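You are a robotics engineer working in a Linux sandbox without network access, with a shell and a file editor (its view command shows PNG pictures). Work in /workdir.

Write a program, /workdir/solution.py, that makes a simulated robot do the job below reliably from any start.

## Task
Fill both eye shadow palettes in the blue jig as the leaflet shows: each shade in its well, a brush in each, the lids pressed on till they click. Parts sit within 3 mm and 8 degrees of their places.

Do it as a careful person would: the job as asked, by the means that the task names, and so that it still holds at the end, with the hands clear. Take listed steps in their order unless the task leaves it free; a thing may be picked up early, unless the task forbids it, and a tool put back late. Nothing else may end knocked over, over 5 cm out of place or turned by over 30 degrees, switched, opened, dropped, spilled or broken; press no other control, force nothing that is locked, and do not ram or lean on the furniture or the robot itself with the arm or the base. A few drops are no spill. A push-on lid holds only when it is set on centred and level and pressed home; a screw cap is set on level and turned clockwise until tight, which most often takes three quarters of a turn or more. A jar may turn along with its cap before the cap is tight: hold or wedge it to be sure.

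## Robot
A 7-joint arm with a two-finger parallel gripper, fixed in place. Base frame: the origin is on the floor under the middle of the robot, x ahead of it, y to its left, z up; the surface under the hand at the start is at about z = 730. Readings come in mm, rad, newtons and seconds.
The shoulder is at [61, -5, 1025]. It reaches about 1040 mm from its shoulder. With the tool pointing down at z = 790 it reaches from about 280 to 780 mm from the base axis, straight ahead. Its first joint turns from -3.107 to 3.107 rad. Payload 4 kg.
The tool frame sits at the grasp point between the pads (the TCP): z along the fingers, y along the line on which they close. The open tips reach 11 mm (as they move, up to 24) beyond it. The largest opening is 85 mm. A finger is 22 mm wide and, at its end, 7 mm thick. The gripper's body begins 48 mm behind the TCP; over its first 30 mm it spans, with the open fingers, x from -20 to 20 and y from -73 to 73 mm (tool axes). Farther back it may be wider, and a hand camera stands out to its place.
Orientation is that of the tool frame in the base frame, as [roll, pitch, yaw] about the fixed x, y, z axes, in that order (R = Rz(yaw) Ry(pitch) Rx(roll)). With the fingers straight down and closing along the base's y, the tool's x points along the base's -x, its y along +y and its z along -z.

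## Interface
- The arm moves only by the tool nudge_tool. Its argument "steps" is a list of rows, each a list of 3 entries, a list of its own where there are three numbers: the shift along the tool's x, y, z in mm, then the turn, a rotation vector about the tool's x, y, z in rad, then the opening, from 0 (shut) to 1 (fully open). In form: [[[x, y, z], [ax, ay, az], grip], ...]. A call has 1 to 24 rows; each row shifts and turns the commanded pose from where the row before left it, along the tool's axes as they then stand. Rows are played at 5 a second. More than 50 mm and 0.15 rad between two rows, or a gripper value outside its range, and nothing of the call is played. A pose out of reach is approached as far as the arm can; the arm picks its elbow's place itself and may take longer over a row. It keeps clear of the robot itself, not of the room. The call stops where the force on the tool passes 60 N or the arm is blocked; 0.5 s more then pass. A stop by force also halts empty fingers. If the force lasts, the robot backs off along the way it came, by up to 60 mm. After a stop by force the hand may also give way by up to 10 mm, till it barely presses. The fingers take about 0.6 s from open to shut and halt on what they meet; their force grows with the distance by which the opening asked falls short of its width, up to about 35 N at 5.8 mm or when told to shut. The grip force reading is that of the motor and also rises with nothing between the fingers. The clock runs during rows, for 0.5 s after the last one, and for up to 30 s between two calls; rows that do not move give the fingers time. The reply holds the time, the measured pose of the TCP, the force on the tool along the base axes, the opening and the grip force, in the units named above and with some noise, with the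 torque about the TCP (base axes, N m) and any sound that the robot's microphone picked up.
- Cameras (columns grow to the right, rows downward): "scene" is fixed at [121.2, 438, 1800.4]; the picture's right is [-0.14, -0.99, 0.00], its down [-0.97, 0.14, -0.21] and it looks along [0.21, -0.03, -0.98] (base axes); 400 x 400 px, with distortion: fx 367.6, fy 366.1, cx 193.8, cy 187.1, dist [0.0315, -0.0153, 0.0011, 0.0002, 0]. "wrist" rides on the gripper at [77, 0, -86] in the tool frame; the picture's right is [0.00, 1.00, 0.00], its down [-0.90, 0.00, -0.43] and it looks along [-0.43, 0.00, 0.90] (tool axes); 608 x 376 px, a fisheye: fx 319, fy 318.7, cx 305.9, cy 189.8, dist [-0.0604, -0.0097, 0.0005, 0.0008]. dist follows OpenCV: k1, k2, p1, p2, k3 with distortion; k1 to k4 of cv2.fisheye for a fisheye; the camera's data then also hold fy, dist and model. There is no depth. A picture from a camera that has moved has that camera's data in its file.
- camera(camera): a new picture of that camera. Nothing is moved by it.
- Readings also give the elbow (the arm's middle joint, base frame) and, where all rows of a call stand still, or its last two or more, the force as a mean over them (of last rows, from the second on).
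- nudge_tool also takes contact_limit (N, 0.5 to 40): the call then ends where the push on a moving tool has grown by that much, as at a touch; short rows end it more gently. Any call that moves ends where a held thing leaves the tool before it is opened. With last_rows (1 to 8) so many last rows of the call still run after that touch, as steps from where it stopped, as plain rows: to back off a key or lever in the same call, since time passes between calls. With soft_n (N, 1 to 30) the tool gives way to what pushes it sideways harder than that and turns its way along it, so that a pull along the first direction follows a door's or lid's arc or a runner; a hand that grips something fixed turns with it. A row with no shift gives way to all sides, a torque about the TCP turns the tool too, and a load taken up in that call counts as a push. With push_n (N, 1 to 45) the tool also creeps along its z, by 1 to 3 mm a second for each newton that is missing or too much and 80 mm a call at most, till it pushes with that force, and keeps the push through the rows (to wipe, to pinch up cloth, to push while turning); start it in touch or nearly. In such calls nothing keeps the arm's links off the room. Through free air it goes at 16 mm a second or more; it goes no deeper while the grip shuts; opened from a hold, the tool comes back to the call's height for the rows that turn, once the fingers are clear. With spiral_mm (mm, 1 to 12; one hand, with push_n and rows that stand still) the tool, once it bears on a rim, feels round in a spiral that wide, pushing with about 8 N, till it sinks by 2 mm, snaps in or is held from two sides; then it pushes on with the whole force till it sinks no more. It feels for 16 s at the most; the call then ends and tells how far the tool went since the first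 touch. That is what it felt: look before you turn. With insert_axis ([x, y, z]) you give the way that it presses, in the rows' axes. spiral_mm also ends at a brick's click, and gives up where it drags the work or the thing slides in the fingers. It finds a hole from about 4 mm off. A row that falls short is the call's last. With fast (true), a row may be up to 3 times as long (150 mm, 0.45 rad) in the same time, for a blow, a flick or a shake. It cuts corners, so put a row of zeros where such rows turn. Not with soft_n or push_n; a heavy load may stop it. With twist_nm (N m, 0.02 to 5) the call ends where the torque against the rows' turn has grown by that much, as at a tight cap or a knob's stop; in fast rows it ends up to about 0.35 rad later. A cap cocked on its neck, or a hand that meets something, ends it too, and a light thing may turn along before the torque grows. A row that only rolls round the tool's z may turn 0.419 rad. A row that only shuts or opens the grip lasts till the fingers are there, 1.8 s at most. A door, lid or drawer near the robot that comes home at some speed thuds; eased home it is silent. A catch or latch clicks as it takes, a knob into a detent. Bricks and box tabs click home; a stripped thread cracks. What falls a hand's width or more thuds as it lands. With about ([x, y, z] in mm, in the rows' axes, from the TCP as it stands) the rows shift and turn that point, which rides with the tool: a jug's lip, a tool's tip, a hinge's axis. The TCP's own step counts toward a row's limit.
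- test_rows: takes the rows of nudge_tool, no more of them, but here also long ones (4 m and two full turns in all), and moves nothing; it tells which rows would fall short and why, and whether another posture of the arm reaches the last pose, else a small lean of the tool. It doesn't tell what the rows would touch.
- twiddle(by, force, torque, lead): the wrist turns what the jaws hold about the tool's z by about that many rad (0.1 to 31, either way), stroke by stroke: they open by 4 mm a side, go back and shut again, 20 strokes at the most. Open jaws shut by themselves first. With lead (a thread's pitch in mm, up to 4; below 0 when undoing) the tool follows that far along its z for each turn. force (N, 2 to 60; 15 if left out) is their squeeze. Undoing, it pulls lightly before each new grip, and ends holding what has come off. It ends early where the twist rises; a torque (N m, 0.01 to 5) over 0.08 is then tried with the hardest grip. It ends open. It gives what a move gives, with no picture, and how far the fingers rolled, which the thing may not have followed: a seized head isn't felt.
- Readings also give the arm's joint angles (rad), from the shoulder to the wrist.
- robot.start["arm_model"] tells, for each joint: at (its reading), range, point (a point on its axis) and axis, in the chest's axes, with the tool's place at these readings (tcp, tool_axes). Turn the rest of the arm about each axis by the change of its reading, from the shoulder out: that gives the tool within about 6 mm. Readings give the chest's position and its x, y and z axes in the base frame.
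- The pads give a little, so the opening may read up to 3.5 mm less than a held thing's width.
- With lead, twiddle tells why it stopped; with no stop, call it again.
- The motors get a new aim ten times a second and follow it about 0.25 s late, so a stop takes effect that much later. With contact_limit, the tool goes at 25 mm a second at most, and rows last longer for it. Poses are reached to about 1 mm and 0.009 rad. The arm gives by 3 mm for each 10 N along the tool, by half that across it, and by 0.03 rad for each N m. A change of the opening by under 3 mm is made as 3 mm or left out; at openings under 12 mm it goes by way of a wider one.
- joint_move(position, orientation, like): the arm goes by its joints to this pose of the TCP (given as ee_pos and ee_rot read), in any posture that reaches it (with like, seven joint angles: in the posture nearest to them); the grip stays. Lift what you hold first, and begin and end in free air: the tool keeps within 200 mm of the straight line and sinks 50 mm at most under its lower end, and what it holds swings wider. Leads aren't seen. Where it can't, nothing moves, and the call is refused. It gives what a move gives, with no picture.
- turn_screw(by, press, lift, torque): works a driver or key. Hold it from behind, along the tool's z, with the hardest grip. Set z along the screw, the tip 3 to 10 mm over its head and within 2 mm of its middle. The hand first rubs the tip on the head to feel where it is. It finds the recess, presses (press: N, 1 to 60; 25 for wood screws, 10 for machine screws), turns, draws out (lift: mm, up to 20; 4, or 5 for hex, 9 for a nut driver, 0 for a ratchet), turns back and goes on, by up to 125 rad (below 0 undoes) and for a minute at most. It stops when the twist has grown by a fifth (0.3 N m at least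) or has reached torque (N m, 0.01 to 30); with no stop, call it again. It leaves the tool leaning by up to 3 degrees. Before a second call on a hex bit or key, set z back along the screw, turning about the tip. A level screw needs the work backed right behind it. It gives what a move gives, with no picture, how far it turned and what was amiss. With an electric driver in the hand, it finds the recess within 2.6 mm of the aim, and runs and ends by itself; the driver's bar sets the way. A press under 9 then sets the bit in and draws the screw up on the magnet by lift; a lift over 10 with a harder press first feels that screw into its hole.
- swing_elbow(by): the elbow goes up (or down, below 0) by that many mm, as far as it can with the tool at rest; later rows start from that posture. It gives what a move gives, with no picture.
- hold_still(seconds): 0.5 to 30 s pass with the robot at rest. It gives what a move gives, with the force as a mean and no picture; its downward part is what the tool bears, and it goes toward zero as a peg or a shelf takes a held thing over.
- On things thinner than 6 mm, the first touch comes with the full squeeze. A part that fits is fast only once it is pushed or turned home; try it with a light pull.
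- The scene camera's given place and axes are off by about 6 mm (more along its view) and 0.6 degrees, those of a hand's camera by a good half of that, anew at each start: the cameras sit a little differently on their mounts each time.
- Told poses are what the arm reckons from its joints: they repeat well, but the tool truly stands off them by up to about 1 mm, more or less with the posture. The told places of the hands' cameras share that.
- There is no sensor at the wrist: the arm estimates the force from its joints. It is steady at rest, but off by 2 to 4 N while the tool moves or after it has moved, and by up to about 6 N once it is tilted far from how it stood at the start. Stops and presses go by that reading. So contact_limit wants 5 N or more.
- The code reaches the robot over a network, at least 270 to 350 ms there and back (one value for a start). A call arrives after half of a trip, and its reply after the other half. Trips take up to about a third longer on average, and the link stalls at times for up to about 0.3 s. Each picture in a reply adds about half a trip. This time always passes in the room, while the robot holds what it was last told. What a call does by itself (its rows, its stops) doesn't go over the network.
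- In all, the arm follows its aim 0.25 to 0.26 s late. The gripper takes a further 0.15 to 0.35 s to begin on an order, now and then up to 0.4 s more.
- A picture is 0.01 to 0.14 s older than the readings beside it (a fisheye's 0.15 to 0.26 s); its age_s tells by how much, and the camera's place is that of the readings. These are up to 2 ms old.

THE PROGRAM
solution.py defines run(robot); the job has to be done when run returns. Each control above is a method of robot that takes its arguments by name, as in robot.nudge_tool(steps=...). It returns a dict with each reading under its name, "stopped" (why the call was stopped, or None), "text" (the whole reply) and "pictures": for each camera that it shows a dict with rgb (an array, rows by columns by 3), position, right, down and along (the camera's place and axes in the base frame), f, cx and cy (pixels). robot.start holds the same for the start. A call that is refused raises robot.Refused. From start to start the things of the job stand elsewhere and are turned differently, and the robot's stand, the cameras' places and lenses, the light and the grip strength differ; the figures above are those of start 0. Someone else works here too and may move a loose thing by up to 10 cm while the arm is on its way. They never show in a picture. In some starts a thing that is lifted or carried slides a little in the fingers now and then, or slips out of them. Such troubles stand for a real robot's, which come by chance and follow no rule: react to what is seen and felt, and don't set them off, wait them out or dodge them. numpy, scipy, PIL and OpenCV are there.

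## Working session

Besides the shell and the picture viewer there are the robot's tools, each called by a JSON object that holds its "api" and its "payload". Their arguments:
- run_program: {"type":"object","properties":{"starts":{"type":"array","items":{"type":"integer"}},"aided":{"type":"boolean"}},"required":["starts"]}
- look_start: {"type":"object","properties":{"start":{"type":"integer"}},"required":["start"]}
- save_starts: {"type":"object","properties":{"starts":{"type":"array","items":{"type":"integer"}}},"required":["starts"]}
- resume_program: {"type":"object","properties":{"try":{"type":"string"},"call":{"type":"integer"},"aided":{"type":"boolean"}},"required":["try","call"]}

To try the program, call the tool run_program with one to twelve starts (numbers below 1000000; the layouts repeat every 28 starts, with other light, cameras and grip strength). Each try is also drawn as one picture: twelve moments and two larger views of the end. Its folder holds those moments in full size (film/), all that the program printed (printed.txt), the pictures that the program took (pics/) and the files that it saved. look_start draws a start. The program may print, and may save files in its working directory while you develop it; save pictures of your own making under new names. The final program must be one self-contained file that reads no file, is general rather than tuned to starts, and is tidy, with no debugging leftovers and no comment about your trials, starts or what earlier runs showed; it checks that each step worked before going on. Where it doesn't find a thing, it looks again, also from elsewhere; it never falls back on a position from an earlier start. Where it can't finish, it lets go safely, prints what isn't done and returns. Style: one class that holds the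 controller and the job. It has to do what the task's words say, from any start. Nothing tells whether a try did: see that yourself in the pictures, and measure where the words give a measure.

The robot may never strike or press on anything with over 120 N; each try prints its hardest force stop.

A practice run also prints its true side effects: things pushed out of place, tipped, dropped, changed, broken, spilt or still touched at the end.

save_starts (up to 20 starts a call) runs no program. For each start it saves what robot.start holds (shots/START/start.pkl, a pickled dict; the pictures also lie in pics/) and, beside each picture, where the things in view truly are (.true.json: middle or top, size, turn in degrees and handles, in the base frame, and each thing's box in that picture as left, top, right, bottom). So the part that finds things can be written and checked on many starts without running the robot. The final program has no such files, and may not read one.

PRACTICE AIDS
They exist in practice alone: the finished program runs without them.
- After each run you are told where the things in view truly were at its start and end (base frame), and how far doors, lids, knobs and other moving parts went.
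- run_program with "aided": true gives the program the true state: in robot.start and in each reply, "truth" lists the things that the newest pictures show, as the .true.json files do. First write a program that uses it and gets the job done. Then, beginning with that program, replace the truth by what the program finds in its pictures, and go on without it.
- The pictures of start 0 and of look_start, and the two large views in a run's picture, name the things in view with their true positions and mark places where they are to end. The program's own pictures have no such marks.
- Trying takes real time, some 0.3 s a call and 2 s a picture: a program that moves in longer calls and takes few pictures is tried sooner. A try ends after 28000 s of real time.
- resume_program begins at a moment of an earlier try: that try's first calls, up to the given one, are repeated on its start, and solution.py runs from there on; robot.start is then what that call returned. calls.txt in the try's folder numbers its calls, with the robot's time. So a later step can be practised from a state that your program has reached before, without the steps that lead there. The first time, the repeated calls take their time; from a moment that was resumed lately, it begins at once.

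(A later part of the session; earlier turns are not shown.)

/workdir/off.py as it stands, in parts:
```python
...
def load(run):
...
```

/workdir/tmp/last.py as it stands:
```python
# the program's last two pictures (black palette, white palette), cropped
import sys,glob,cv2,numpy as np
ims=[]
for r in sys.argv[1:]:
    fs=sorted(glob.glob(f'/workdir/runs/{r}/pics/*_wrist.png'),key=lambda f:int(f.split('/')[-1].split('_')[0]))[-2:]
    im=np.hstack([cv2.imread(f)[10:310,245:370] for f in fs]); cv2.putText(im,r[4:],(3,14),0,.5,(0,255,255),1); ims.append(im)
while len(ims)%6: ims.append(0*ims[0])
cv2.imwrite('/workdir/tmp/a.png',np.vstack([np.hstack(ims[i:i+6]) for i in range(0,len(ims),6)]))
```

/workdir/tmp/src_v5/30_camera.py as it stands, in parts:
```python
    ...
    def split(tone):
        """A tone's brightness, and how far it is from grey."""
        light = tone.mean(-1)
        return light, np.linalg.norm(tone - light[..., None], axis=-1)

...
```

View /workdir/tmp/a.png

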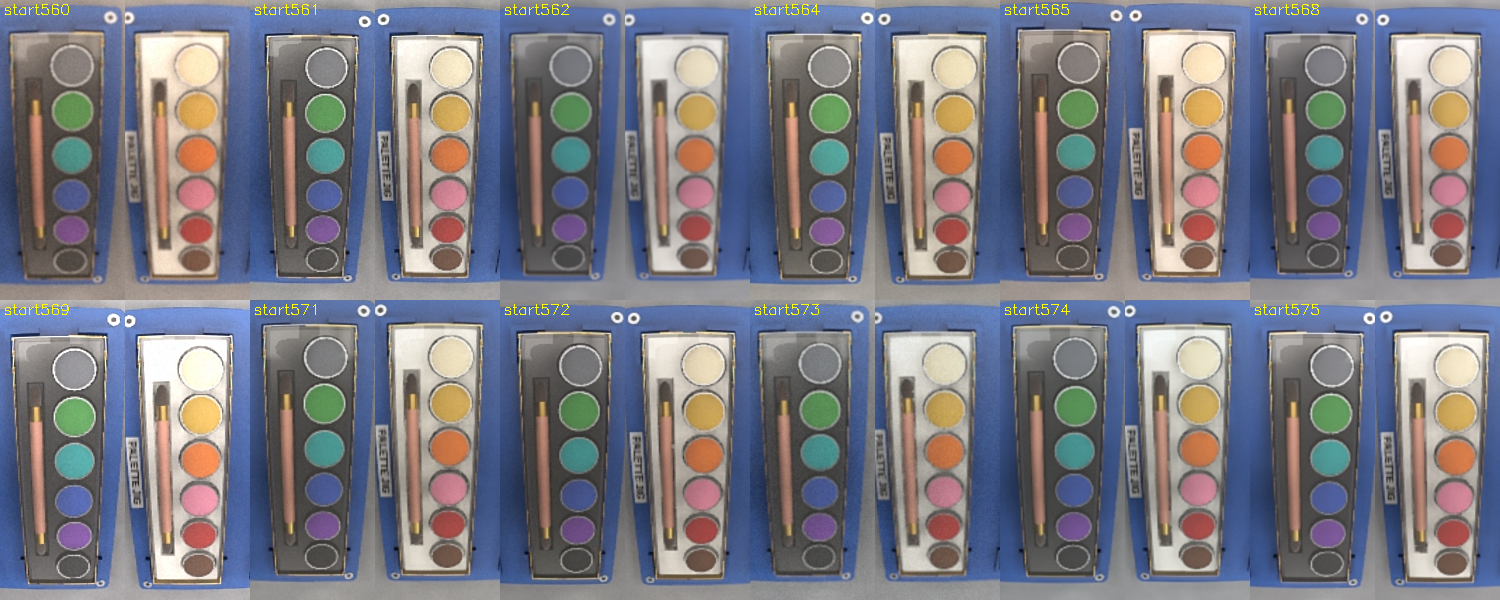

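{"api": "run_program", "payload": {"starts": [70016,70017,70018,70019,280005,280008,280009,280014,840021,840024,840025,840004], "aided": false}}

```text
start 70016: the program ran to its end; ended at 690 s after 426 calls; force stops 0; side effects: none; picture: runs/036_start70016/film.png
truly, at the start (base frame, mm): white palette case middle [368.0, 533.0, 735.0], turned -99.0 degrees; cream eye shadow middle [426.0, 42.0, 734.0], turned 21.0 degrees; gold eye shadow middle [345.0, 162.0, 734.0], turned -132.0 degrees; orange eye shadow middle [667.0, -18.0, 734.0], turned -5.0 degrees; pink eye shadow middle [529.0, -9.0, 734.0], turned -59.0 degrees; red eye shadow middle [676.0, 200.0, 734.0], turned -46.0 degrees; brown eye shadow middle [475.0, -116.0, 734.0], turned 149.0 degrees; double-ended brush middle [338.0, 323.0, 743.0], turned -86.0 degrees; black palette case middle [470.0, 513.0, 735.0], turned -91.0 degrees; grey eye shadow middle [348.0, 29.0, 734.0], turned -99.0 degrees; green eye shadow middle [657.0, 130.0, 734.0], turned 17.0 degrees; teal eye shadow middle [411.0, -86.0, 734.0], turned -146.0 degrees; blue eye shadow middle [762.0, -33.0, 734.0], turned -179.0 degrees; purple eye shadow middle [674.0, 274.0, 734.0], turned -158.0 degrees; black eye shadow middle [527.0, 46.0, 734.0], turned 59.0 degrees; double-ended brush middle [378.0, 325.0, 743.0], turned -86.0 degrees
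truly, at the end (base frame, mm): white palette case middle [481.0, 245.0, 741.0], turned -90.0 degrees; cream eye shadow middle [490.0, 320.0, 746.0], turned 22.0 degrees; gold eye shadow middle [490.0, 290.0, 746.0], turned -133.0 degrees; orange eye shadow middle [490.0, 261.0, 746.0], turned -6.0 degrees; pink eye shadow middle [490.0, 230.0, 746.0], turned -60.0 degrees; red eye shadow middle [490.0, 200.0, 746.0], turned -106.0 degrees; brown eye shadow middle [490.0, 170.0, 746.0], turned 150.0 degrees; double-ended brush middle [556.0, 245.0, 746.0], turned -90.0 degrees; black palette case middle [571.0, 245.0, 741.0], turned -90.0 degrees; grey eye shadow middle [580.0, 320.0, 746.0], turned -99.0 degrees; green eye shadow middle [580.0, 290.0, 746.0], turned 17.0 degrees; teal eye shadow middle [580.0, 260.0, 746.0], turned -147.0 degrees; blue eye shadow middle [580.0, 230.0, 746.0], turned 151.0 degrees; purple eye shadow middle [580.0, 200.0, 746.0], turned 142.0 degrees; black eye shadow middle [580.0, 170.0, 746.0], turned 59.0 degrees; double-ended brush middle [466.0, 245.0, 746.0], turned -90.0 degrees
Both palettes are filled and shut.

start 70017: the program ran to its end; ended at 712 s after 435 calls; force stops 0; side effects: none; picture: runs/036_start70017/film.png
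truly, at the start (base frame, mm): white palette case middle [227.0, 490.0, 735.0], turned -36.0 degrees; cream eye shadow middle [826.0, 197.0, 734.0], turned -15.0 degrees; gold eye shadow middle [670.0, 411.0, 734.0], turned 16.0 degrees; orange eye shadow middle [640.0, 508.0, 734.0], turned 92.0 degrees; pink eye shadow middle [595.0, 116.0, 734.0], turned -41.0 degrees; red eye shadow middle [620.0, 207.0, 734.0], turned 157.0 degrees; brown eye shadow middle [583.0, 326.0, 734.0], turned -57.0 degrees; double-ended brush middle [374.0, 333.0, 743.0], turned -44.0 degrees; black palette case middle [267.0, 598.0, 735.0], turned -48.0 degrees; grey eye shadow middle [476.0, 254.0, 734.0], turned 75.0 degrees; green eye shadow middle [661.0, 155.0, 734.0], turned -138.0 degrees; teal eye shadow middle [704.0, 213.0, 734.0], turned 21.0 degrees; blue eye shadow middle [658.0, 303.0, 734.0], turned -36.0 degrees; purple eye shadow middle [387.0, 257.0, 734.0], turned -153.0 degrees; black eye shadow middle [567.0, 257.0, 734.0], turned -179.0 degrees; double-ended brush middle [402.0, 362.0, 743.0], turned -44.0 degrees
truly, at the end (base frame, mm): white palette case middle [449.0, 443.0, 741.0], turned -45.0 degrees; cream eye shadow middle [403.0, 502.0, 746.0], turned 134.0 degrees; gold eye shadow middle [424.0, 481.0, 746.0], turned 122.0 degrees; orange eye shadow middle [446.0, 460.0, 746.0], turned 33.0 degrees; pink eye shadow middle [466.0, 438.0, 746.0], turned -41.0 degrees; red eye shadow middle [487.0, 417.0, 746.0], turned 156.0 degrees; brown eye shadow middle [509.0, 396.0, 746.0], turned -57.0 degrees; double-ended brush middle [503.0, 496.0, 746.0], turned -45.0 degrees; black palette case middle [512.0, 506.0, 741.0], turned -45.0 degrees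; grey eye shadow middle [466.0, 566.0, 746.0], turned 75.0 degrees; green eye shadow middle [487.0, 545.0, 746.0], turned -138.0 degrees; teal eye shadow middle [509.0, 523.0, 746.0], turned 21.0 degrees; blue eye shadow middle [529.0, 502.0, 746.0], turned -36.0 degrees; purple eye shadow middle [551.0, 481.0, 746.0], turned -162.0 degrees; double-ended brush middle [439.0, 432.0, 746.0], turned -45.0 degrees; clear palette lid middle [449.0, 443.0, 748.0], turned 135.0 degrees
Both palettes are filled and shut.

start 70018: the program ran to its end; ended at 682 s after 411 calls; force stops 0; side effects: none; picture: runs/036_start70018/film.png
truly, at the start (base frame, mm): white palette case middle [106.0, 410.0, 735.0], turned 141.0 degrees; cream eye shadow middle [565.0, -4.0, 734.0], turned 43.0 degrees; gold eye shadow middle [354.0, 131.0, 734.0], turned -114.0 degrees; orange eye shadow middle [498.0, 473.0, 734.0], turned -174.0 degrees; pink eye shadow middle [475.0, 171.0, 734.0], turned 90.0 degrees; red eye shadow middle [650.0, 252.0, 734.0], turned -65.0 degrees; brown eye shadow middle [565.0, 156.0, 734.0], turned -6.0 degrees; double-ended brush middle [283.0, 211.0, 743.0], turned -47.0 degrees; black palette case middle [194.0, 443.0, 735.0], turned -43.0 degrees; grey eye shadow middle [573.0, 236.0, 734.0], turned 120.0 degrees; green eye shadow middle [700.0, 25.0, 734.0], turned -73.0 degrees; teal eye shadow middle [815.0, 205.0, 734.0], turned 3.0 degrees; blue eye shadow middle [448.0, 96.0, 734.0], turned 105.0 degrees; purple eye shadow middle [423.0, 151.0, 734.0], turned -52.0 degrees; black eye shadow middle [484.0, -13.0, 734.0], turned 117.0 degrees; double-ended brush middle [313.0, 238.0, 743.0], turned -47.0 degrees
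truly, at the end (base frame, mm): white palette case middle [379.0, 301.0, 741.0], turned -45.0 degrees; cream eye shadow middle [333.0, 360.0, 746.0], turned 43.0 degrees; gold eye shadow middle [354.0, 340.0, 746.0], turned -114.0 degrees; orange eye shadow middle [375.0, 318.0, 746.0], turned 126.0 degrees; pink eye shadow middle [396.0, 296.0, 746.0], turned 90.0 degrees; red eye shadow middle [417.0, 275.0, 746.0], turned -66.0 degrees; brown eye shadow middle [438.0, 254.0, 746.0], turned -6.0 degrees; double-ended brush middle [432.0, 353.0, 746.0], turned -45.0 degrees; black palette case middle [443.0, 364.0, 741.0], turned -45.0 degrees; grey eye shadow middle [397.0, 424.0, 746.0], turned 122.0 degrees; green eye shadow middle [418.0, 403.0, 746.0], turned -73.0 degrees; teal eye shadow middle [439.0, 381.0, 746.0], turned 108.0 degrees; blue eye shadow middle [460.0, 360.0, 746.0], turned 105.0 degrees; purple eye shadow middle [481.0, 339.0, 746.0], turned -53.0 degrees; black eye shadow middle [502.0, 318.0, 746.0], turned 116.0 degrees; double-ended brush middle [368.0, 290.0, 746.0], turned -45.0 degrees
Both palettes are filled and shut.

start 70019: the program ran to its end; ended at 770 s after 467 calls; force stops 0; side effects: none; picture: runs/036_start70019/film.png
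truly, at the start (base frame, mm): white palette case middle [41.0, 477.0, 735.0], turned -49.0 degrees; cream eye shadow middle [512.0, 73.0, 734.0], turned -103.0 degrees; gold eye shadow middle [523.0, 434.0, 734.0], turned -102.0 degrees; orange eye shadow middle [442.0, 347.0, 734.0], turned 10.0 degrees; pink eye shadow middle [479.0, 19.0, 734.0], turned -67.0 degrees; red eye shadow middle [393.0, 562.0, 734.0], turned 80.0 degrees; brown eye shadow middle [424.0, 278.0, 734.0], turned 3.0 degrees; double-ended brush middle [177.0, 302.0, 743.0], turned -52.0 degrees; black palette case middle [69.0, 569.0, 735.0], turned -45.0 degrees; grey eye shadow middle [509.0, 304.0, 734.0], turned -121.0 degrees; green eye shadow middle [381.0, 119.0, 734.0], turned 168.0 degrees; teal eye shadow middle [640.0, 174.0, 734.0], turned -5.0 degrees; blue eye shadow middle [629.0, 327.0, 734.0], turned 55.0 degrees; purple eye shadow middle [304.0, 180.0, 734.0], turned 177.0 degrees; black eye shadow middle [260.0, 241.0, 734.0], turned 25.0 degrees; double-ended brush middle [208.0, 326.0, 743.0], turned -52.0 degrees
truly, at the end (base frame, mm): white palette case middle [273.0, 407.0, 741.0], turned -45.0 degrees; cream eye shadow middle [226.0, 466.0, 746.0], turned -103.0 degrees; gold eye shadow middle [248.0, 445.0, 746.0], turned -162.0 degrees; orange eye shadow middle [269.0, 424.0, 746.0], turned 10.0 degrees; pink eye shadow middle [290.0, 403.0, 746.0], turned -67.0 degrees; red eye shadow middle [312.0, 381.0, 746.0], turned 5.0 degrees; brown eye shadow middle [332.0, 360.0, 746.0], turned 3.0 degrees; double-ended brush middle [325.0, 460.0, 746.0], turned -45.0 degrees; black palette case middle [336.0, 471.0, 741.0], turned -45.0 degrees; grey eye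 shadow middle [290.0, 531.0, 746.0], turned -121.0 degrees; green eye shadow middle [311.0, 509.0, 746.0], turned 168.0 degrees; teal eye shadow middle [332.0, 488.0, 746.0], turned -5.0 degrees; blue eye shadow middle [354.0, 467.0, 746.0], turned 54.0 degrees; purple eye shadow middle [374.0, 446.0, 746.0], turned 177.0 degrees; black eye shadow middle [396.0, 424.0, 746.0], turned 26.0 degrees; double-ended brush middle [262.0, 396.0, 746.0], turned -45.0 degrees
The lid of the black case: it does not go into its place.
Both palettes are filled and shut.

start 280005: the program ran to its end; ended at 733 s after 458 calls; force stops 0; side effects: none; picture: runs/036_start280005/film.png
truly, at the start (base frame, mm): white palette case middle [78.0, 578.0, 735.0], turned -35.0 degrees; cream eye shadow middle [539.0, 405.0, 734.0], turned -82.0 degrees; gold eye shadow middle [570.0, 329.0, 734.0], turned -89.0 degrees; orange eye shadow middle [613.0, 464.0, 734.0], turned 33.0 degrees; pink eye shadow middle [503.0, 244.0, 734.0], turned -122.0 degrees; red eye shadow middle [470.0, 612.0, 734.0], turned -116.0 degrees; brown eye shadow middle [626.0, 245.0, 734.0], turned -130.0 degrees; double-ended brush middle [211.0, 401.0, 743.0], turned -40.0 degrees; black palette case middle [137.0, 644.0, 735.0], turned -45.0 degrees; grey eye shadow middle [470.0, 383.0, 734.0], turned 173.0 degrees; green eye shadow middle [590.0, 113.0, 734.0], turned 86.0 degrees; teal eye shadow middle [346.0, 345.0, 734.0], turned 45.0 degrees; blue eye shadow middle [536.0, 152.0, 734.0], turned 62.0 degrees; purple eye shadow middle [424.0, 335.0, 734.0], turned -4.0 degrees; black eye shadow middle [707.0, 275.0, 734.0], turned 48.0 degrees; double-ended brush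 middle [237.0, 431.0, 743.0], turned -40.0 degrees
truly, at the end (base frame, mm): white palette case middle [343.0, 478.0, 741.0], turned -45.0 degrees; cream eye shadow middle [296.0, 538.0, 746.0], turned -83.0 degrees; gold eye shadow middle [318.0, 517.0, 746.0], turned -90.0 degrees; orange eye shadow middle [339.0, 496.0, 746.0], turned 3.0 degrees; pink eye shadow middle [360.0, 474.0, 746.0], turned -124.0 degrees; red eye shadow middle [381.0, 453.0, 746.0], turned 166.0 degrees; brown eye shadow middle [402.0, 432.0, 746.0], turned -131.0 degrees; double-ended brush middle [333.0, 468.0, 746.0], turned -45.0 degrees; black palette case middle [406.0, 542.0, 741.0], turned -45.0 degrees; grey eye shadow middle [361.0, 602.0, 746.0], turned 173.0 degrees; green eye shadow middle [382.0, 581.0, 746.0], turned 87.0 degrees; teal eye shadow middle [402.0, 559.0, 746.0], turned 45.0 degrees; blue eye shadow middle [424.0, 538.0, 746.0], turned 62.0 degrees; purple eye shadow middle [445.0, 516.0, 746.0], turned -4.0 degrees; black eye shadow middle [466.0, 496.0, 746.0], turned 38.0 degrees; double-ended brush middle [396.0, 531.0, 746.0], turned -45.0 degrees
The black pan: a move was stopped (stopped in row 6: the held thing left the tool; the commanded pose is now the measured one).
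Both palettes are filled and shut.

start 280008: the program ran to its end; ended at 892 s after 489 calls; force stops 0; side effects: none; picture: runs/036_start280008/film.png
truly, at the start (base frame, mm): white palette case middle [138.0, 519.0, 735.0], turned -43.0 degrees; cream eye shadow middle [543.0, 573.0, 734.0], turned -60.0 degrees; gold eye shadow middle [487.0, 139.0, 734.0], turned -134.0 degrees; orange eye shadow middle [686.0, 29.0, 734.0], turned -163.0 degrees; pink eye shadow middle [553.0, 187.0, 734.0], turned 149.0 degrees; red eye shadow middle [314.0, 261.0, 734.0], turned -166.0 degrees; brown eye shadow middle [578.0, 495.0, 734.0], turned 27.0 degrees; double-ended brush middle [317.0, 336.0, 743.0], turned -46.0 degrees; black palette case middle [216.0, 569.0, 735.0], turned -45.0 degrees; grey eye shadow middle [690.0, 340.0, 734.0], turned -56.0 degrees; green eye shadow middle [624.0, 183.0, 734.0], turned -62.0 degrees; teal eye shadow middle [459.0, 249.0, 734.0], turned -69.0 degrees; blue eye shadow middle [590.0, 144.0, 734.0], turned 167.0 degrees; purple eye shadow middle [536.0, 257.0, 734.0], turned 122.0 degrees; black eye shadow middle [815.0, 194.0, 734.0], turned -135.0 degrees; double-ended brush middle [346.0, 364.0, 743.0], turned -46.0 degrees
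truly, at the end (base frame, mm): white palette case middle [414.0, 407.0, 741.0], turned -45.0 degrees; cream eye shadow middle [368.0, 466.0, 746.0], turned -180.0 degrees; gold eye shadow middle [389.0, 445.0, 746.0], turned -134.0 degrees; orange eye shadow middle [410.0, 424.0, 746.0], turned -163.0 degrees; pink eye shadow middle [432.0, 403.0, 746.0], turned 146.0 degrees; red eye shadow middle [453.0, 382.0, 746.0], turned -165.0 degrees; brown eye shadow middle [475.0, 360.0, 746.0], turned -17.0 degrees; double-ended brush middle [467.0, 460.0, 746.0], turned -45.0 degrees; black palette case middle [477.0, 471.0, 741.0], turned -45.0 degrees; grey eye shadow middle [431.0, 530.0, 746.0], turned 31.0 degrees; green eye shadow middle [452.0, 509.0, 746.0], turned -62.0 degrees; teal eye shadow middle [474.0, 488.0, 746.0], turned -69.0 degrees; blue eye shadow middle [495.0, 467.0, 746.0], turned 167.0 degrees; purple eye shadow middle [516.0, 446.0, 746.0], turned 122.0 degrees; black eye shadow middle [537.0, 425.0, 746.0], turned -30.0 degrees; double-ended brush middle [404.0, 396.0, 746.0], turned -45.0 degrees
The white case: a move was stopped (stopped in row 5: the held thing left the tool; the commanded pose is now the measured one).
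The grey pan: a move was stopped (stopped in row 3: the held thing left the tool; the commanded pose is now the measured one).
Both palettes are filled and shut.

start 280009: the program ran to its end; ended at 701 s after 432 calls; force stops 0; side effects: none; picture: runs/036_start280009/film.png
truly, at the start (base frame, mm): white palette case middle [26.0, 627.0, 735.0], turned -38.0 degrees; cream eye shadow middle [456.0, 169.0, 734.0], turned 107.0 degrees; gold eye shadow middle [503.0, 564.0, 734.0], turned 34.0 degrees; orange eye shadow middle [464.0, 368.0, 734.0], turned 67.0 degrees; pink eye shadow middle [680.0, 351.0, 734.0], turned -95.0 degrees; red eye shadow middle [360.0, 363.0, 734.0], turned -47.0 degrees; brown eye shadow middle [650.0, 250.0, 734.0], turned 35.0 degrees; double-ended brush middle [191.0, 424.0, 743.0], turned -53.0 degrees; black palette case middle [92.0, 691.0, 735.0], turned -44.0 degrees; grey eye shadow middle [415.0, 269.0, 734.0], turned 44.0 degrees; green eye shadow middle [264.0, 342.0, 734.0], turned -174.0 degrees; teal eye shadow middle [563.0, 167.0, 734.0], turned 6.0 degrees; blue eye shadow middle [492.0, 433.0, 734.0], turned 11.0 degrees; purple eye shadow middle [559.0, 617.0, 734.0], turned -4.0 degrees; black eye shadow middle [488.0, 291.0, 734.0], turned 53.0 degrees; double-ended brush middle [223.0, 448.0, 743.0], turned -53.0 degrees
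truly, at the end (base frame, mm): white palette case middle [307.0, 513.0, 741.0], turned -45.0 degrees; cream eye shadow middle [261.0, 573.0, 746.0], turned 107.0 degrees; gold eye shadow middle [283.0, 552.0, 746.0], turned 49.0 degrees; orange eye shadow middle [303.0, 531.0, 746.0], turned 67.0 degrees; pink eye shadow middle [325.0, 510.0, 746.0], turned -95.0 degrees; red eye shadow middle [346.0, 489.0, 746.0], turned -47.0 degrees; brown eye shadow middle [368.0, 467.0, 746.0], turned 35.0 degrees; double-ended brush middle [297.0, 503.0, 746.0], turned -45.0 degrees; black palette case middle [371.0, 577.0, 741.0], turned -45.0 degrees; grey eye shadow middle [325.0, 637.0, 746.0], turned 44.0 degrees; green eye shadow middle [346.0, 615.0, 746.0], turned -175.0 degrees; teal eye shadow middle [367.0, 594.0, 746.0], turned 6.0 degrees; blue eye shadow middle [388.0, 574.0, 746.0], turned 11.0 degrees; purple eye shadow middle [409.0, 552.0, 746.0], turned 71.0 degrees; black eye shadow middle [431.0, 531.0, 746.0], turned 53.0 degrees; double-ended brush middle [361.0, 566.0, 746.0], turned -45.0 degrees
Both palettes are filled and shut.

start 280014: the program ran to its end; ended at 652 s after 406 calls; force stops 0; side effects: none; picture: runs/036_start280014/film.png
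truly, at the start (base frame, mm): white palette case middle [99.0, 486.0, 735.0], turned -51.0 degrees; cream eye shadow middle [498.0, 253.0, 734.0], turned -119.0 degrees; gold eye shadow middle [523.0, 110.0, 734.0], turned -47.0 degrees; orange eye shadow middle [526.0, 176.0, 734.0], turned 1.0 degrees; pink eye shadow middle [598.0, 32.0, 734.0], turned 21.0 degrees; red eye shadow middle [414.0, 191.0, 734.0], turned 111.0 degrees; brown eye shadow middle [452.0, 97.0, 734.0], turned -45.0 degrees; double-ended brush middle [261.0, 292.0, 743.0], turned -28.0 degrees; black palette case middle [180.0, 534.0, 735.0], turned -45.0 degrees; grey eye shadow middle [384.0, 237.0, 734.0], turned -87.0 degrees; green eye shadow middle [804.0, 181.0, 734.0], turned 122.0 degrees; teal eye shadow middle [634.0, 160.0, 734.0], turned 142.0 degrees; blue eye shadow middle [602.0, 411.0, 734.0], turned 72.0 degrees; purple eye shadow middle [496.0, 505.0, 734.0], turned -170.0 degrees; black eye shadow middle [362.0, 154.0, 734.0], turned 116.0 degrees; double-ended brush middle [279.0, 327.0, 743.0], turned -28.0 degrees
truly, at the end (base frame, mm): white palette case middle [379.0, 372.0, 741.0], turned -45.0 degrees; cream eye shadow middle [333.0, 431.0, 746.0], turned -119.0 degrees; gold eye shadow middle [353.0, 411.0, 746.0], turned -47.0 degrees; orange eye shadow middle [375.0, 389.0, 746.0], turned 1.0 degrees; pink eye shadow middle [396.0, 367.0, 746.0], turned 21.0 degrees; red eye shadow middle [417.0, 346.0, 746.0], turned 111.0 degrees; brown eye shadow middle [438.0, 325.0, 746.0], turned -45.0 degrees; double-ended brush middle [432.0, 424.0, 746.0], turned -45.0 degrees; black palette case middle [443.0, 435.0, 741.0], turned -45.0 degrees; grey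 eye shadow middle [397.0, 494.0, 746.0], turned -88.0 degrees; green eye shadow middle [418.0, 473.0, 746.0], turned 92.0 degrees; teal eye shadow middle [439.0, 452.0, 746.0], turned 142.0 degrees; blue eye shadow middle [460.0, 431.0, 746.0], turned 27.0 degrees; purple eye shadow middle [481.0, 410.0, 746.0], turned -170.0 degrees; black eye shadow middle [502.0, 388.0, 746.0], turned 116.0 degrees; double-ended brush middle [368.0, 361.0, 746.0], turned -45.0 degrees
Both palettes are filled and shut.

start 840021: the program ran to its end; ended at 957 s after 528 calls; force stops 0; side effects: none; picture: runs/036_start840021/film.png
truly, at the start (base frame, mm): white palette case middle [251.0, 480.0, 735.0], turned -41.0 degrees; cream eye shadow middle [537.0, 178.0, 734.0], turned -161.0 degrees; gold eye shadow middle [643.0, 488.0, 734.0], turned 2.0 degrees; orange eye shadow middle [740.0, 71.0, 734.0], turned 145.0 degrees; pink eye shadow middle [652.0, 279.0, 734.0], turned 156.0 degrees; red eye shadow middle [608.0, 181.0, 734.0], turned -137.0 degrees; brown eye shadow middle [761.0, 419.0, 734.0], turned -93.0 degrees; double-ended brush middle [411.0, 296.0, 743.0], turned -53.0 degrees; black palette case middle [313.0, 550.0, 735.0], turned 128.0 degrees; grey eye shadow middle [537.0, 252.0, 734.0], turned -110.0 degrees; green eye shadow middle [664.0, 205.0, 734.0], turned -143.0 degrees; teal eye shadow middle [754.0, 265.0, 734.0], turned -90.0 degrees; blue eye shadow middle [470.0, 180.0, 734.0], turned -135.0 degrees; purple eye shadow middle [572.0, 567.0, 734.0], turned -8.0 degrees; black eye shadow middle [718.0, 225.0, 734.0], turned 141.0 degrees; double-ended brush middle [443.0, 321.0, 743.0], turned -53.0 degrees
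truly, at the end (base frame, mm): white palette case middle [484.0, 407.0, 741.0], turned -45.0 degrees; cream eye shadow middle [438.0, 467.0, 746.0], turned -161.0 degrees; gold eye shadow middle [459.0, 446.0, 746.0], turned -119.0 degrees; orange eye shadow middle [481.0, 425.0, 746.0], turned 145.0 degrees; pink eye shadow middle [501.0, 404.0, 746.0], turned 156.0 degrees; red eye shadow middle [522.0, 382.0, 746.0], turned -137.0 degrees; brown eye shadow middle [544.0, 361.0, 746.0], turned -18.0 degrees; double-ended brush middle [538.0, 460.0, 746.0], turned -45.0 degrees; black palette case middle [548.0, 470.0, 741.0], turned -45.0 degrees; grey eye shadow middle [502.0, 530.0, 746.0], turned -106.0 degrees; green eye shadow middle [523.0, 509.0, 746.0], turned -139.0 degrees; teal eye shadow middle [544.0, 488.0, 746.0], turned -120.0 degrees; blue eye shadow middle [566.0, 466.0, 746.0], turned -135.0 degrees; purple eye shadow middle [587.0, 445.0, 746.0], turned -69.0 degrees; black eye shadow middle [608.0, 424.0, 746.0], turned 142.0 degrees; double-ended brush middle [473.0, 396.0, 746.0], turned -45.0 degrees
The black case: a move was stopped (stopped in row 8: the held thing left the tool; the commanded pose is now the measured one).
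The teal pan: it is not in the fingers.
The lid of the black case: it is not in the fingers.
The lid of the black case: it is not in the fingers.
Both palettes are filled and shut.

start 840024: the program ran to its end; ended at 667 s after 406 calls; force stops 0; side effects: none; picture: runs/036_start840024/film.png
truly, at the start (base frame, mm): white palette case middle [43.0, 449.0, 735.0], turned -41.0 degrees; cream eye shadow middle [501.0, 199.0, 734.0], turned -31.0 degrees; orange eye shadow middle [486.0, 401.0, 734.0], turned 145.0 degrees; pink eye shadow middle [390.0, 128.0, 734.0], turned -107.0 degrees; red eye shadow middle [194.0, 376.0, 734.0], turned -110.0 degrees; brown eye shadow middle [562.0, 164.0, 734.0], turned 45.0 degrees; double-ended brush middle [240.0, 245.0, 743.0], turned -36.0 degrees; black palette case middle [94.0, 540.0, 735.0], turned 142.0 degrees; grey eye shadow middle [585.0, 73.0, 734.0], turned 143.0 degrees; green eye shadow middle [525.0, 112.0, 734.0], turned 57.0 degrees; teal eye shadow middle [660.0, 233.0, 734.0], turned 154.0 degrees; blue eye shadow middle [452.0, 62.0, 734.0], turned -149.0 degrees; purple eye shadow middle [410.0, 250.0, 734.0], turned 13.0 degrees; black eye shadow middle [325.0, 174.0, 734.0], turned -174.0 degrees; double-ended brush middle [263.0, 278.0, 743.0], turned -36.0 degrees; clear palette lid middle [175.0, 642.0, 736.0], turned 105.0 degrees
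truly, at the end (base frame, mm): white palette case middle [308.0, 372.0, 741.0], turned -45.0 degrees; cream eye shadow middle [261.0, 431.0, 746.0], turned -31.0 degrees; gold eye shadow middle [283.0, 410.0, 746.0], turned 159.0 degrees; orange eye shadow middle [304.0, 389.0, 746.0], turned -125.0 degrees; pink eye shadow middle [325.0, 368.0, 746.0], turned -107.0 degrees; red eye shadow middle [347.0, 347.0, 746.0], turned -108.0 degrees; brown eye shadow middle [367.0, 326.0, 746.0], turned 45.0 degrees; double-ended brush middle [362.0, 424.0, 746.0], turned -45.0 degrees; black palette case middle [371.0, 435.0, 741.0], turned -45.0 degrees; grey eye shadow middle [325.0, 495.0, 746.0], turned 143.0 degrees; green eye shadow middle [347.0, 474.0, 746.0], turned 56.0 degrees; teal eye shadow middle [368.0, 452.0, 746.0], turned 154.0 degrees; blue eye shadow middle [389.0, 432.0, 746.0], turned -148.0 degrees; purple eye shadow middle [411.0, 410.0, 746.0], turned 13.0 degrees; double-ended brush middle [296.0, 361.0, 746.0], turned -45.0 degrees; clear palette lid middle [308.0, 372.0, 748.0], turned 135.0 degrees
Both palettes are filled and shut.

start 840025: the program ran to its end; ended at 722 s after 434 calls; force stops 0; side effects: none; picture: runs/036_start840025/film.png
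truly, at the start (base frame, mm): white palette case middle [217.0, 440.0, 735.0], turned -45.0 degrees; cream eye shadow middle [423.0, 198.0, 734.0], turned 113.0 degrees; gold eye shadow middle [608.0, 129.0, 734.0], turned 141.0 degrees; orange eye shadow middle [650.0, 70.0, 734.0], turned -96.0 degrees; pink eye shadow middle [659.0, -7.0, 734.0], turned -1.0 degrees; red eye shadow middle [480.0, 141.0, 734.0], turned -110.0 degrees; brown eye shadow middle [848.0, 281.0, 734.0], turned 168.0 degrees; double-ended brush middle [358.0, 290.0, 743.0], turned -59.0 degrees; black palette case middle [272.0, 524.0, 735.0], turned -39.0 degrees; grey eye shadow middle [656.0, 274.0, 734.0], turned -153.0 degrees; green eye shadow middle [666.0, 414.0, 734.0], turned 15.0 degrees; teal eye shadow middle [679.0, 180.0, 734.0], turned -166.0 degrees; blue eye shadow middle [569.0, 227.0, 734.0], turned 76.0 degrees; purple eye shadow middle [639.0, 344.0, 734.0], turned -2.0 degrees; black eye shadow middle [723.0, 154.0, 734.0], turned -162.0 degrees; double-ended brush middle [393.0, 310.0, 743.0], turned -59.0 degrees
truly, at the end (base frame, mm): white palette case middle [449.0, 372.0, 741.0], turned -45.0 degrees; cream eye shadow middle [403.0, 431.0, 746.0], turned 113.0 degrees; gold eye shadow middle [424.0, 410.0, 746.0], turned 141.0 degrees; orange eye shadow middle [445.0, 389.0, 746.0], turned -96.0 degrees; pink eye shadow middle [467.0, 368.0, 746.0], turned -1.0 degrees; red eye shadow middle [488.0, 347.0, 746.0], turned -110.0 degrees; brown eye shadow middle [508.0, 325.0, 746.0], turned -72.0 degrees; double-ended brush middle [502.0, 425.0, 746.0], turned -45.0 degrees; black palette case middle [513.0, 435.0, 741.0], turned -45.0 degrees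; grey eye shadow middle [466.0, 495.0, 746.0], turned -154.0 degrees; green eye shadow middle [488.0, 474.0, 746.0], turned -90.0 degrees; teal eye shadow middle [509.0, 453.0, 746.0], turned -165.0 degrees; blue eye shadow middle [530.0, 431.0, 746.0], turned 76.0 degrees; purple eye shadow middle [552.0, 410.0, 746.0], turned -2.0 degrees; black eye shadow middle [572.0, 389.0, 746.0], turned -162.0 degrees; double-ended brush middle [438.0, 362.0, 746.0], turned -45.0 degrees
Both palettes are filled and shut.

start 840004: the program ran to its end; ended at 771 s after 453 calls; force stops 0; side effects: none; picture: runs/036_start840004/film.png
truly, at the start (base frame, mm): white palette case middle [74.0, 499.0, 735.0], turned 122.0 degrees; cream eye shadow middle [703.0, 43.0, 734.0], turned 108.0 degrees; gold eye shadow middle [413.0, 144.0, 734.0], turned -25.0 degrees; orange eye shadow middle [406.0, 232.0, 734.0], turned -10.0 degrees; pink eye shadow middle [503.0, 238.0, 734.0], turned -63.0 degrees; red eye shadow middle [554.0, 190.0, 734.0], turned 89.0 degrees; brown eye shadow middle [586.0, 234.0, 734.0], turned 94.0 degrees; double-ended brush middle [282.0, 259.0, 743.0], turned -40.0 degrees; black palette case middle [189.0, 521.0, 735.0], turned -46.0 degrees; grey eye shadow middle [525.0, 85.0, 734.0], turned 5.0 degrees; green eye shadow middle [692.0, 351.0, 734.0], turned -126.0 degrees; teal eye shadow middle [624.0, 374.0, 734.0], turned -135.0 degrees; blue eye shadow middle [762.0, 349.0, 734.0], turned 160.0 degrees; purple eye shadow middle [492.0, 164.0, 734.0], turned -76.0 degrees; black eye shadow middle [620.0, 147.0, 734.0], turned -3.0 degrees; double-ended brush middle [308.0, 290.0, 743.0], turned -40.0 degrees
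truly, at the end (base frame, mm): white palette case middle [378.0, 372.0, 741.0], turned -45.0 degrees; cream eye shadow middle [332.0, 431.0, 746.0], turned 93.0 degrees; gold eye shadow middle [353.0, 411.0, 746.0], turned -25.0 degrees; orange eye shadow middle [375.0, 389.0, 746.0], turned -10.0 degrees; pink eye shadow middle [396.0, 369.0, 746.0], turned -64.0 degrees; red eye shadow middle [417.0, 346.0, 746.0], turned 88.0 degrees; brown eye shadow middle [438.0, 326.0, 746.0], turned 94.0 degrees; double-ended brush middle [367.0, 361.0, 746.0], turned -45.0 degrees; black palette case middle [442.0, 436.0, 741.0], turned -45.0 degrees; grey eye shadow middle [395.0, 495.0, 746.0], turned 5.0 degrees; green eye shadow middle [416.0, 474.0, 746.0], turned -141.0 degrees; teal eye shadow middle [438.0, 453.0, 746.0], turned -135.0 degrees; blue eye shadow middle [460.0, 432.0, 746.0], turned -95.0 degrees; purple eye shadow middle [480.0, 410.0, 746.0], turned -76.0 degrees; double-ended brush middle [431.0, 426.0, 746.0], turned -45.0 degrees; clear palette lid middle [378.0, 372.0, 748.0], turned -45.0 degrees
The teal pan: it is not in the fingers.
The teal pan: it is not in the fingers.
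Both palettes are filled and shut.
```

```bash
cd /workdir && python3 tmp/last.py $(ls runs | grep ^036); cp tmp/a.png tmp/b.png; ls runs/036_start70019/pics/*_wrist.png | sed 's/.*\///' | sort -n | tail -24 | tr '\n' ' '; python3 - <<'E'
import glob,cv2,numpy as np,json
fs=sorted(glob.glob('/workdir/runs/036_start70019/pics/*_wrist.png'),key=lambda f:int(f.split('/')[-1].split('_')[0]))[-22:]
ims=[]
for f in fs:
    j=json.load(open(f[:-3]+'json')); print(f.split('/')[-1],j['position'],j['along'])
for f in fs[2:14]:
    im=cv2.imread(f)[:,100:500].copy(); cv2.putText(im,f.split('/')[-1][:3],(5,20),0,.6,(0,255,255),2); ims.append(im)
cv2.imwrite('/workdir/tmp/a.png',np.vstack([np.hstack(ims[i:i+4]) for i in range(0,12,4)]))
E
```

```text
379_wrist.png 382_wrist.png 387_wrist.png 393_wrist.png 396_wrist.png 404_wrist.png 410_wrist.png 417_wrist.png 425_wrist.png 440_wrist.png 443_wrist.png 448_wrist.png 451_wrist.png 457_wrist.png 460_wrist.png 469_wrist.png 477_wrist.png 480_wrist.png 484_wrist.png 490_wrist.png 494_wrist.png 502_wrist.png 512_wrist.png 515_wrist.png 387_wrist.png [203.3, 759.5, 901.1] [0.1865, -0.2169, -0.9582]
393_wrist.png [213.7, 759.9, 885.6] [0.1769, -0.2142, -0.9606]
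396_wrist.png [284.4, 522.4, 886.1] [0.1893, -0.1883, -0.9637]
404_wrist.png [281.0, 527.7, 882.4] [0.1877, -0.1955, -0.9626]
410_wrist.png [278.1, 528.5, 882.0] [0.1858, -0.1848, -0.965]
417_wrist.png [281.8, 527.8, 886.6] [0.1505, -0.1603, -0.9756]
425_wrist.png [279.9, 528.4, 887.7] [0.136, -0.1339, -0.9816]
440_wrist.png [261.7, 543.4, 884.4] [0.3021, -0.3011, -0.9045]
443_wrist.png [324.5, 480.1, 883.9] [0.302, -0.3013, -0.9044]
448_wrist.png [22.5, 657.2, 888.4] [0.3001, -0.3024, -0.9047]
451_wrist.png [10.3, 672.8, 888.6] [0.3005, -0.3026, -0.9045]
457_wrist.png [17.7, 664.4, 873.6] [0.3005, -0.3031, -0.9044]
460_wrist.png [274.7, 532.4, 872.5] [0.2904, -0.2961, -0.9099]
469_wrist.png [275.3, 532.8, 902.1] [0.2941, -0.2973, -0.9083]
477_wrist.png [197.7, 481.0, 886.4] [0.3035, -0.3035, -0.9032]
480_wrist.png [260.9, 417.7, 886.4] [0.306, -0.3052, -0.9018]
484_wrist.png [98.8, 744.7, 888.0] [0.2738, -0.3357, -0.9013]
490_wrist.png [107.1, 736.7, 871.7] [0.2677, -0.3392, -0.9018]
494_wrist.png [212.0, 469.6, 873.3] [0.2948, -0.3038, -0.906]
502_wrist.png [212.1, 468.4, 902.1] [0.2976, -0.2996, -0.9065]
512_wrist.png [271.2, 534.9, 946.9] [0.3072, -0.306, -0.9011]
515_wrist.png [207.5, 471.0, 946.7] [0.3066, -0.3064, -0.9012]
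```

View /workdir/tmp/b.png

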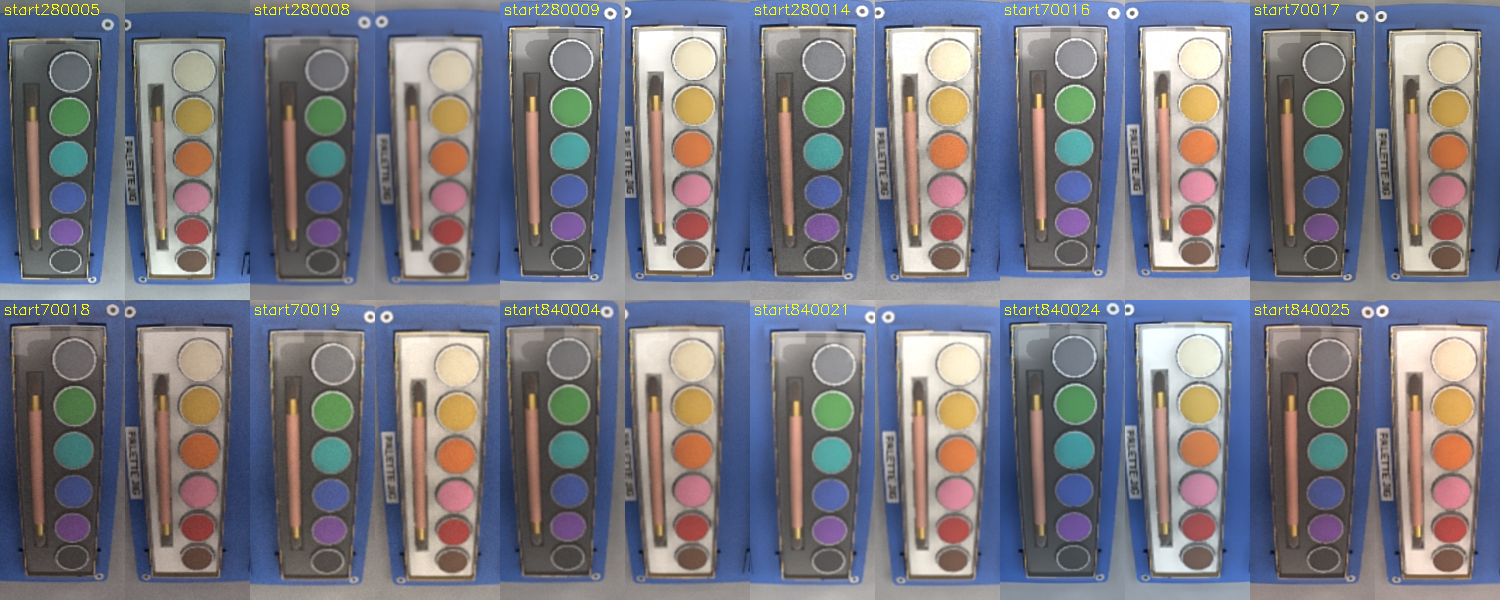

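View /workdir/tmp/a.png

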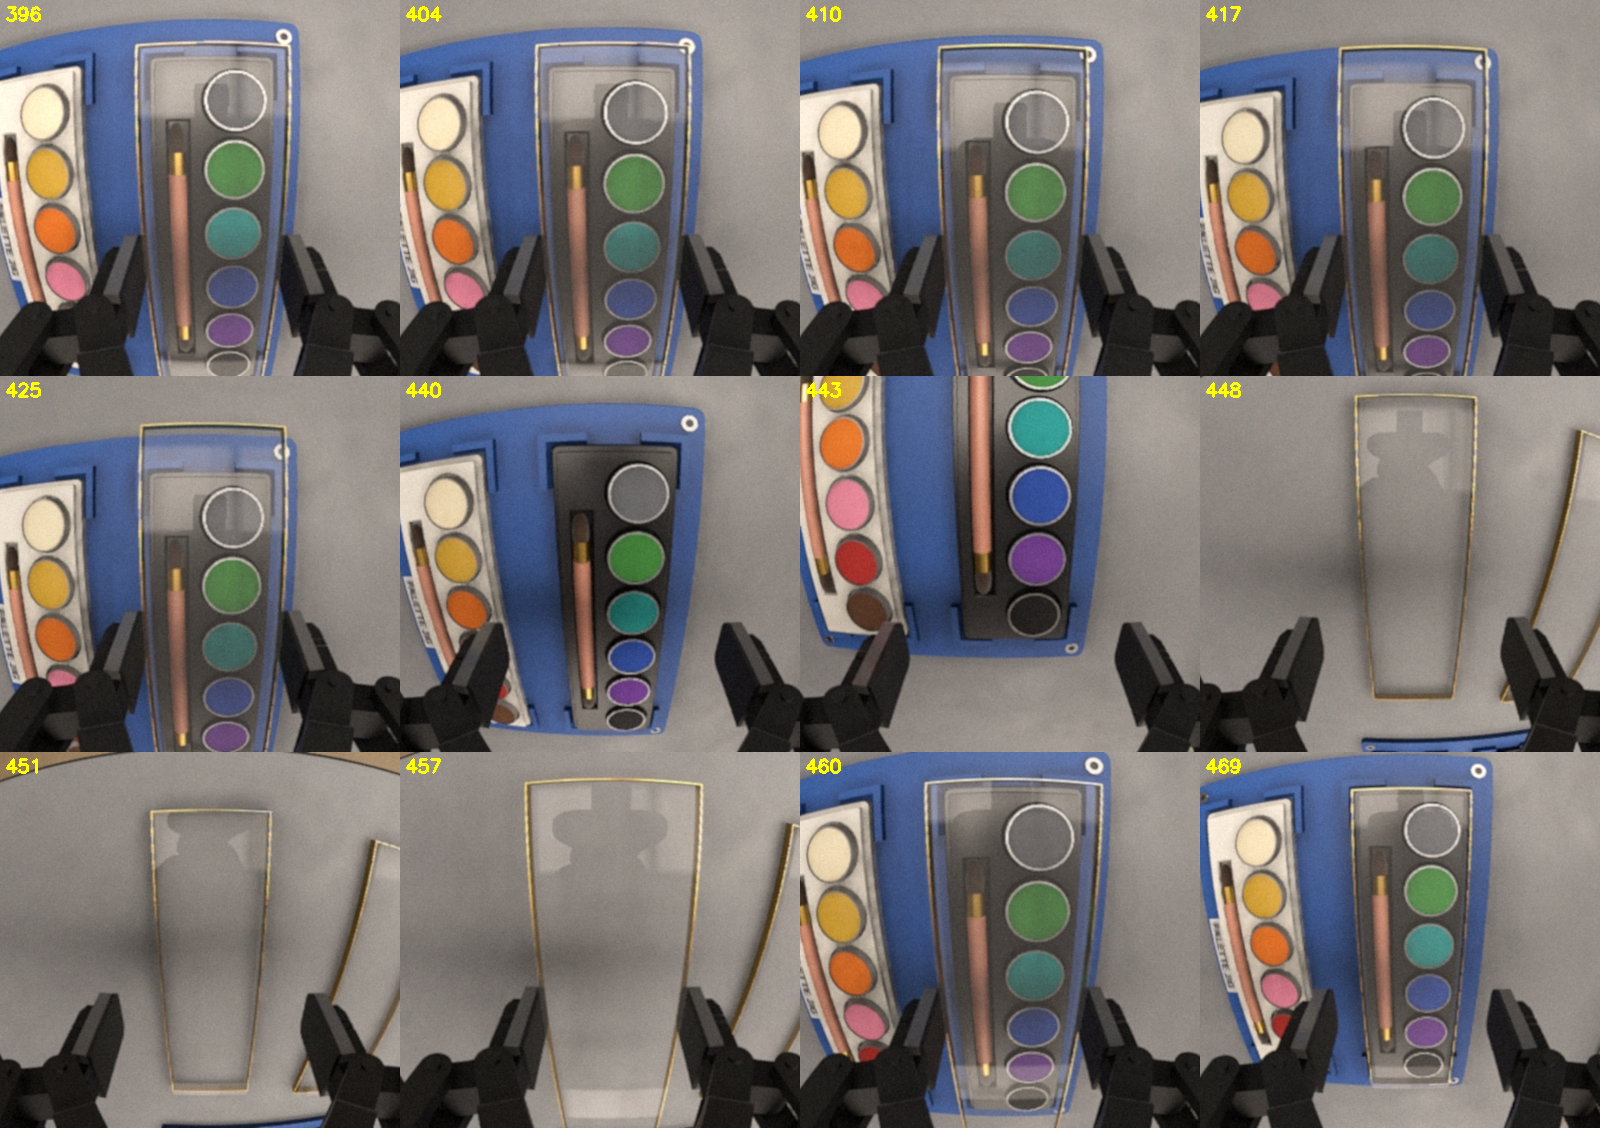

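```bash
cd /workdir && for r in runs/03[456]_*; do cmp -s solution.py $r/solution.py || echo DIFF $r; done; ls -d runs/03[456]_* | wc -l
for p in "Both palettes" "^The " "left the tool" "not in the fingers" "does not sit" "does not go" "no longer where" "Not done"; do echo "$p: tries $(grep -l "$p" runs/03[456]_*/printed.txt | wc -l), lines $(cat runs/03[456]_*/printed.txt | grep -c "$p")"; done
python3 - <<'E'
import ast,re
t=open('/workdir/solution.py').read(); m=ast.parse(t)
names=[n.name for n in ast.walk(m) if isinstance(n,ast.FunctionDef)]+[x.id for n in m.body if isinstance(n,ast.Assign) for g in n.targets for x in ast.walk(g) if isinstance(x,ast.Name)]
print('unused:',[n for n in names if len(re.findall(r'\b'+n+r'\b',t))<2 and n!='__init__'])
print('classes:',[n.name for n in m.body if isinstance(n,ast.ClassDef)],'lines',t.count('\n'),'widest',max(map(len,t.splitlines())))
print(re.findall(r'.*(?:truth|pickle|open\(|dbg|debug|TODO|sleep).*',t))
E
```

```text
36
Both palettes: tries 36, lines 36
^The : tries 17, lines 33
left the tool: tries 12, lines 19
not in the fingers: tries 8, lines 11
does not sit: tries 1, lines 1
does not go: tries 1, lines 1
no longer where: tries 1, lines 1
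Not done: tries 0, lines 0
unused: []
classes: ['PaletteJob'] lines 1408 widest 120
[]
```

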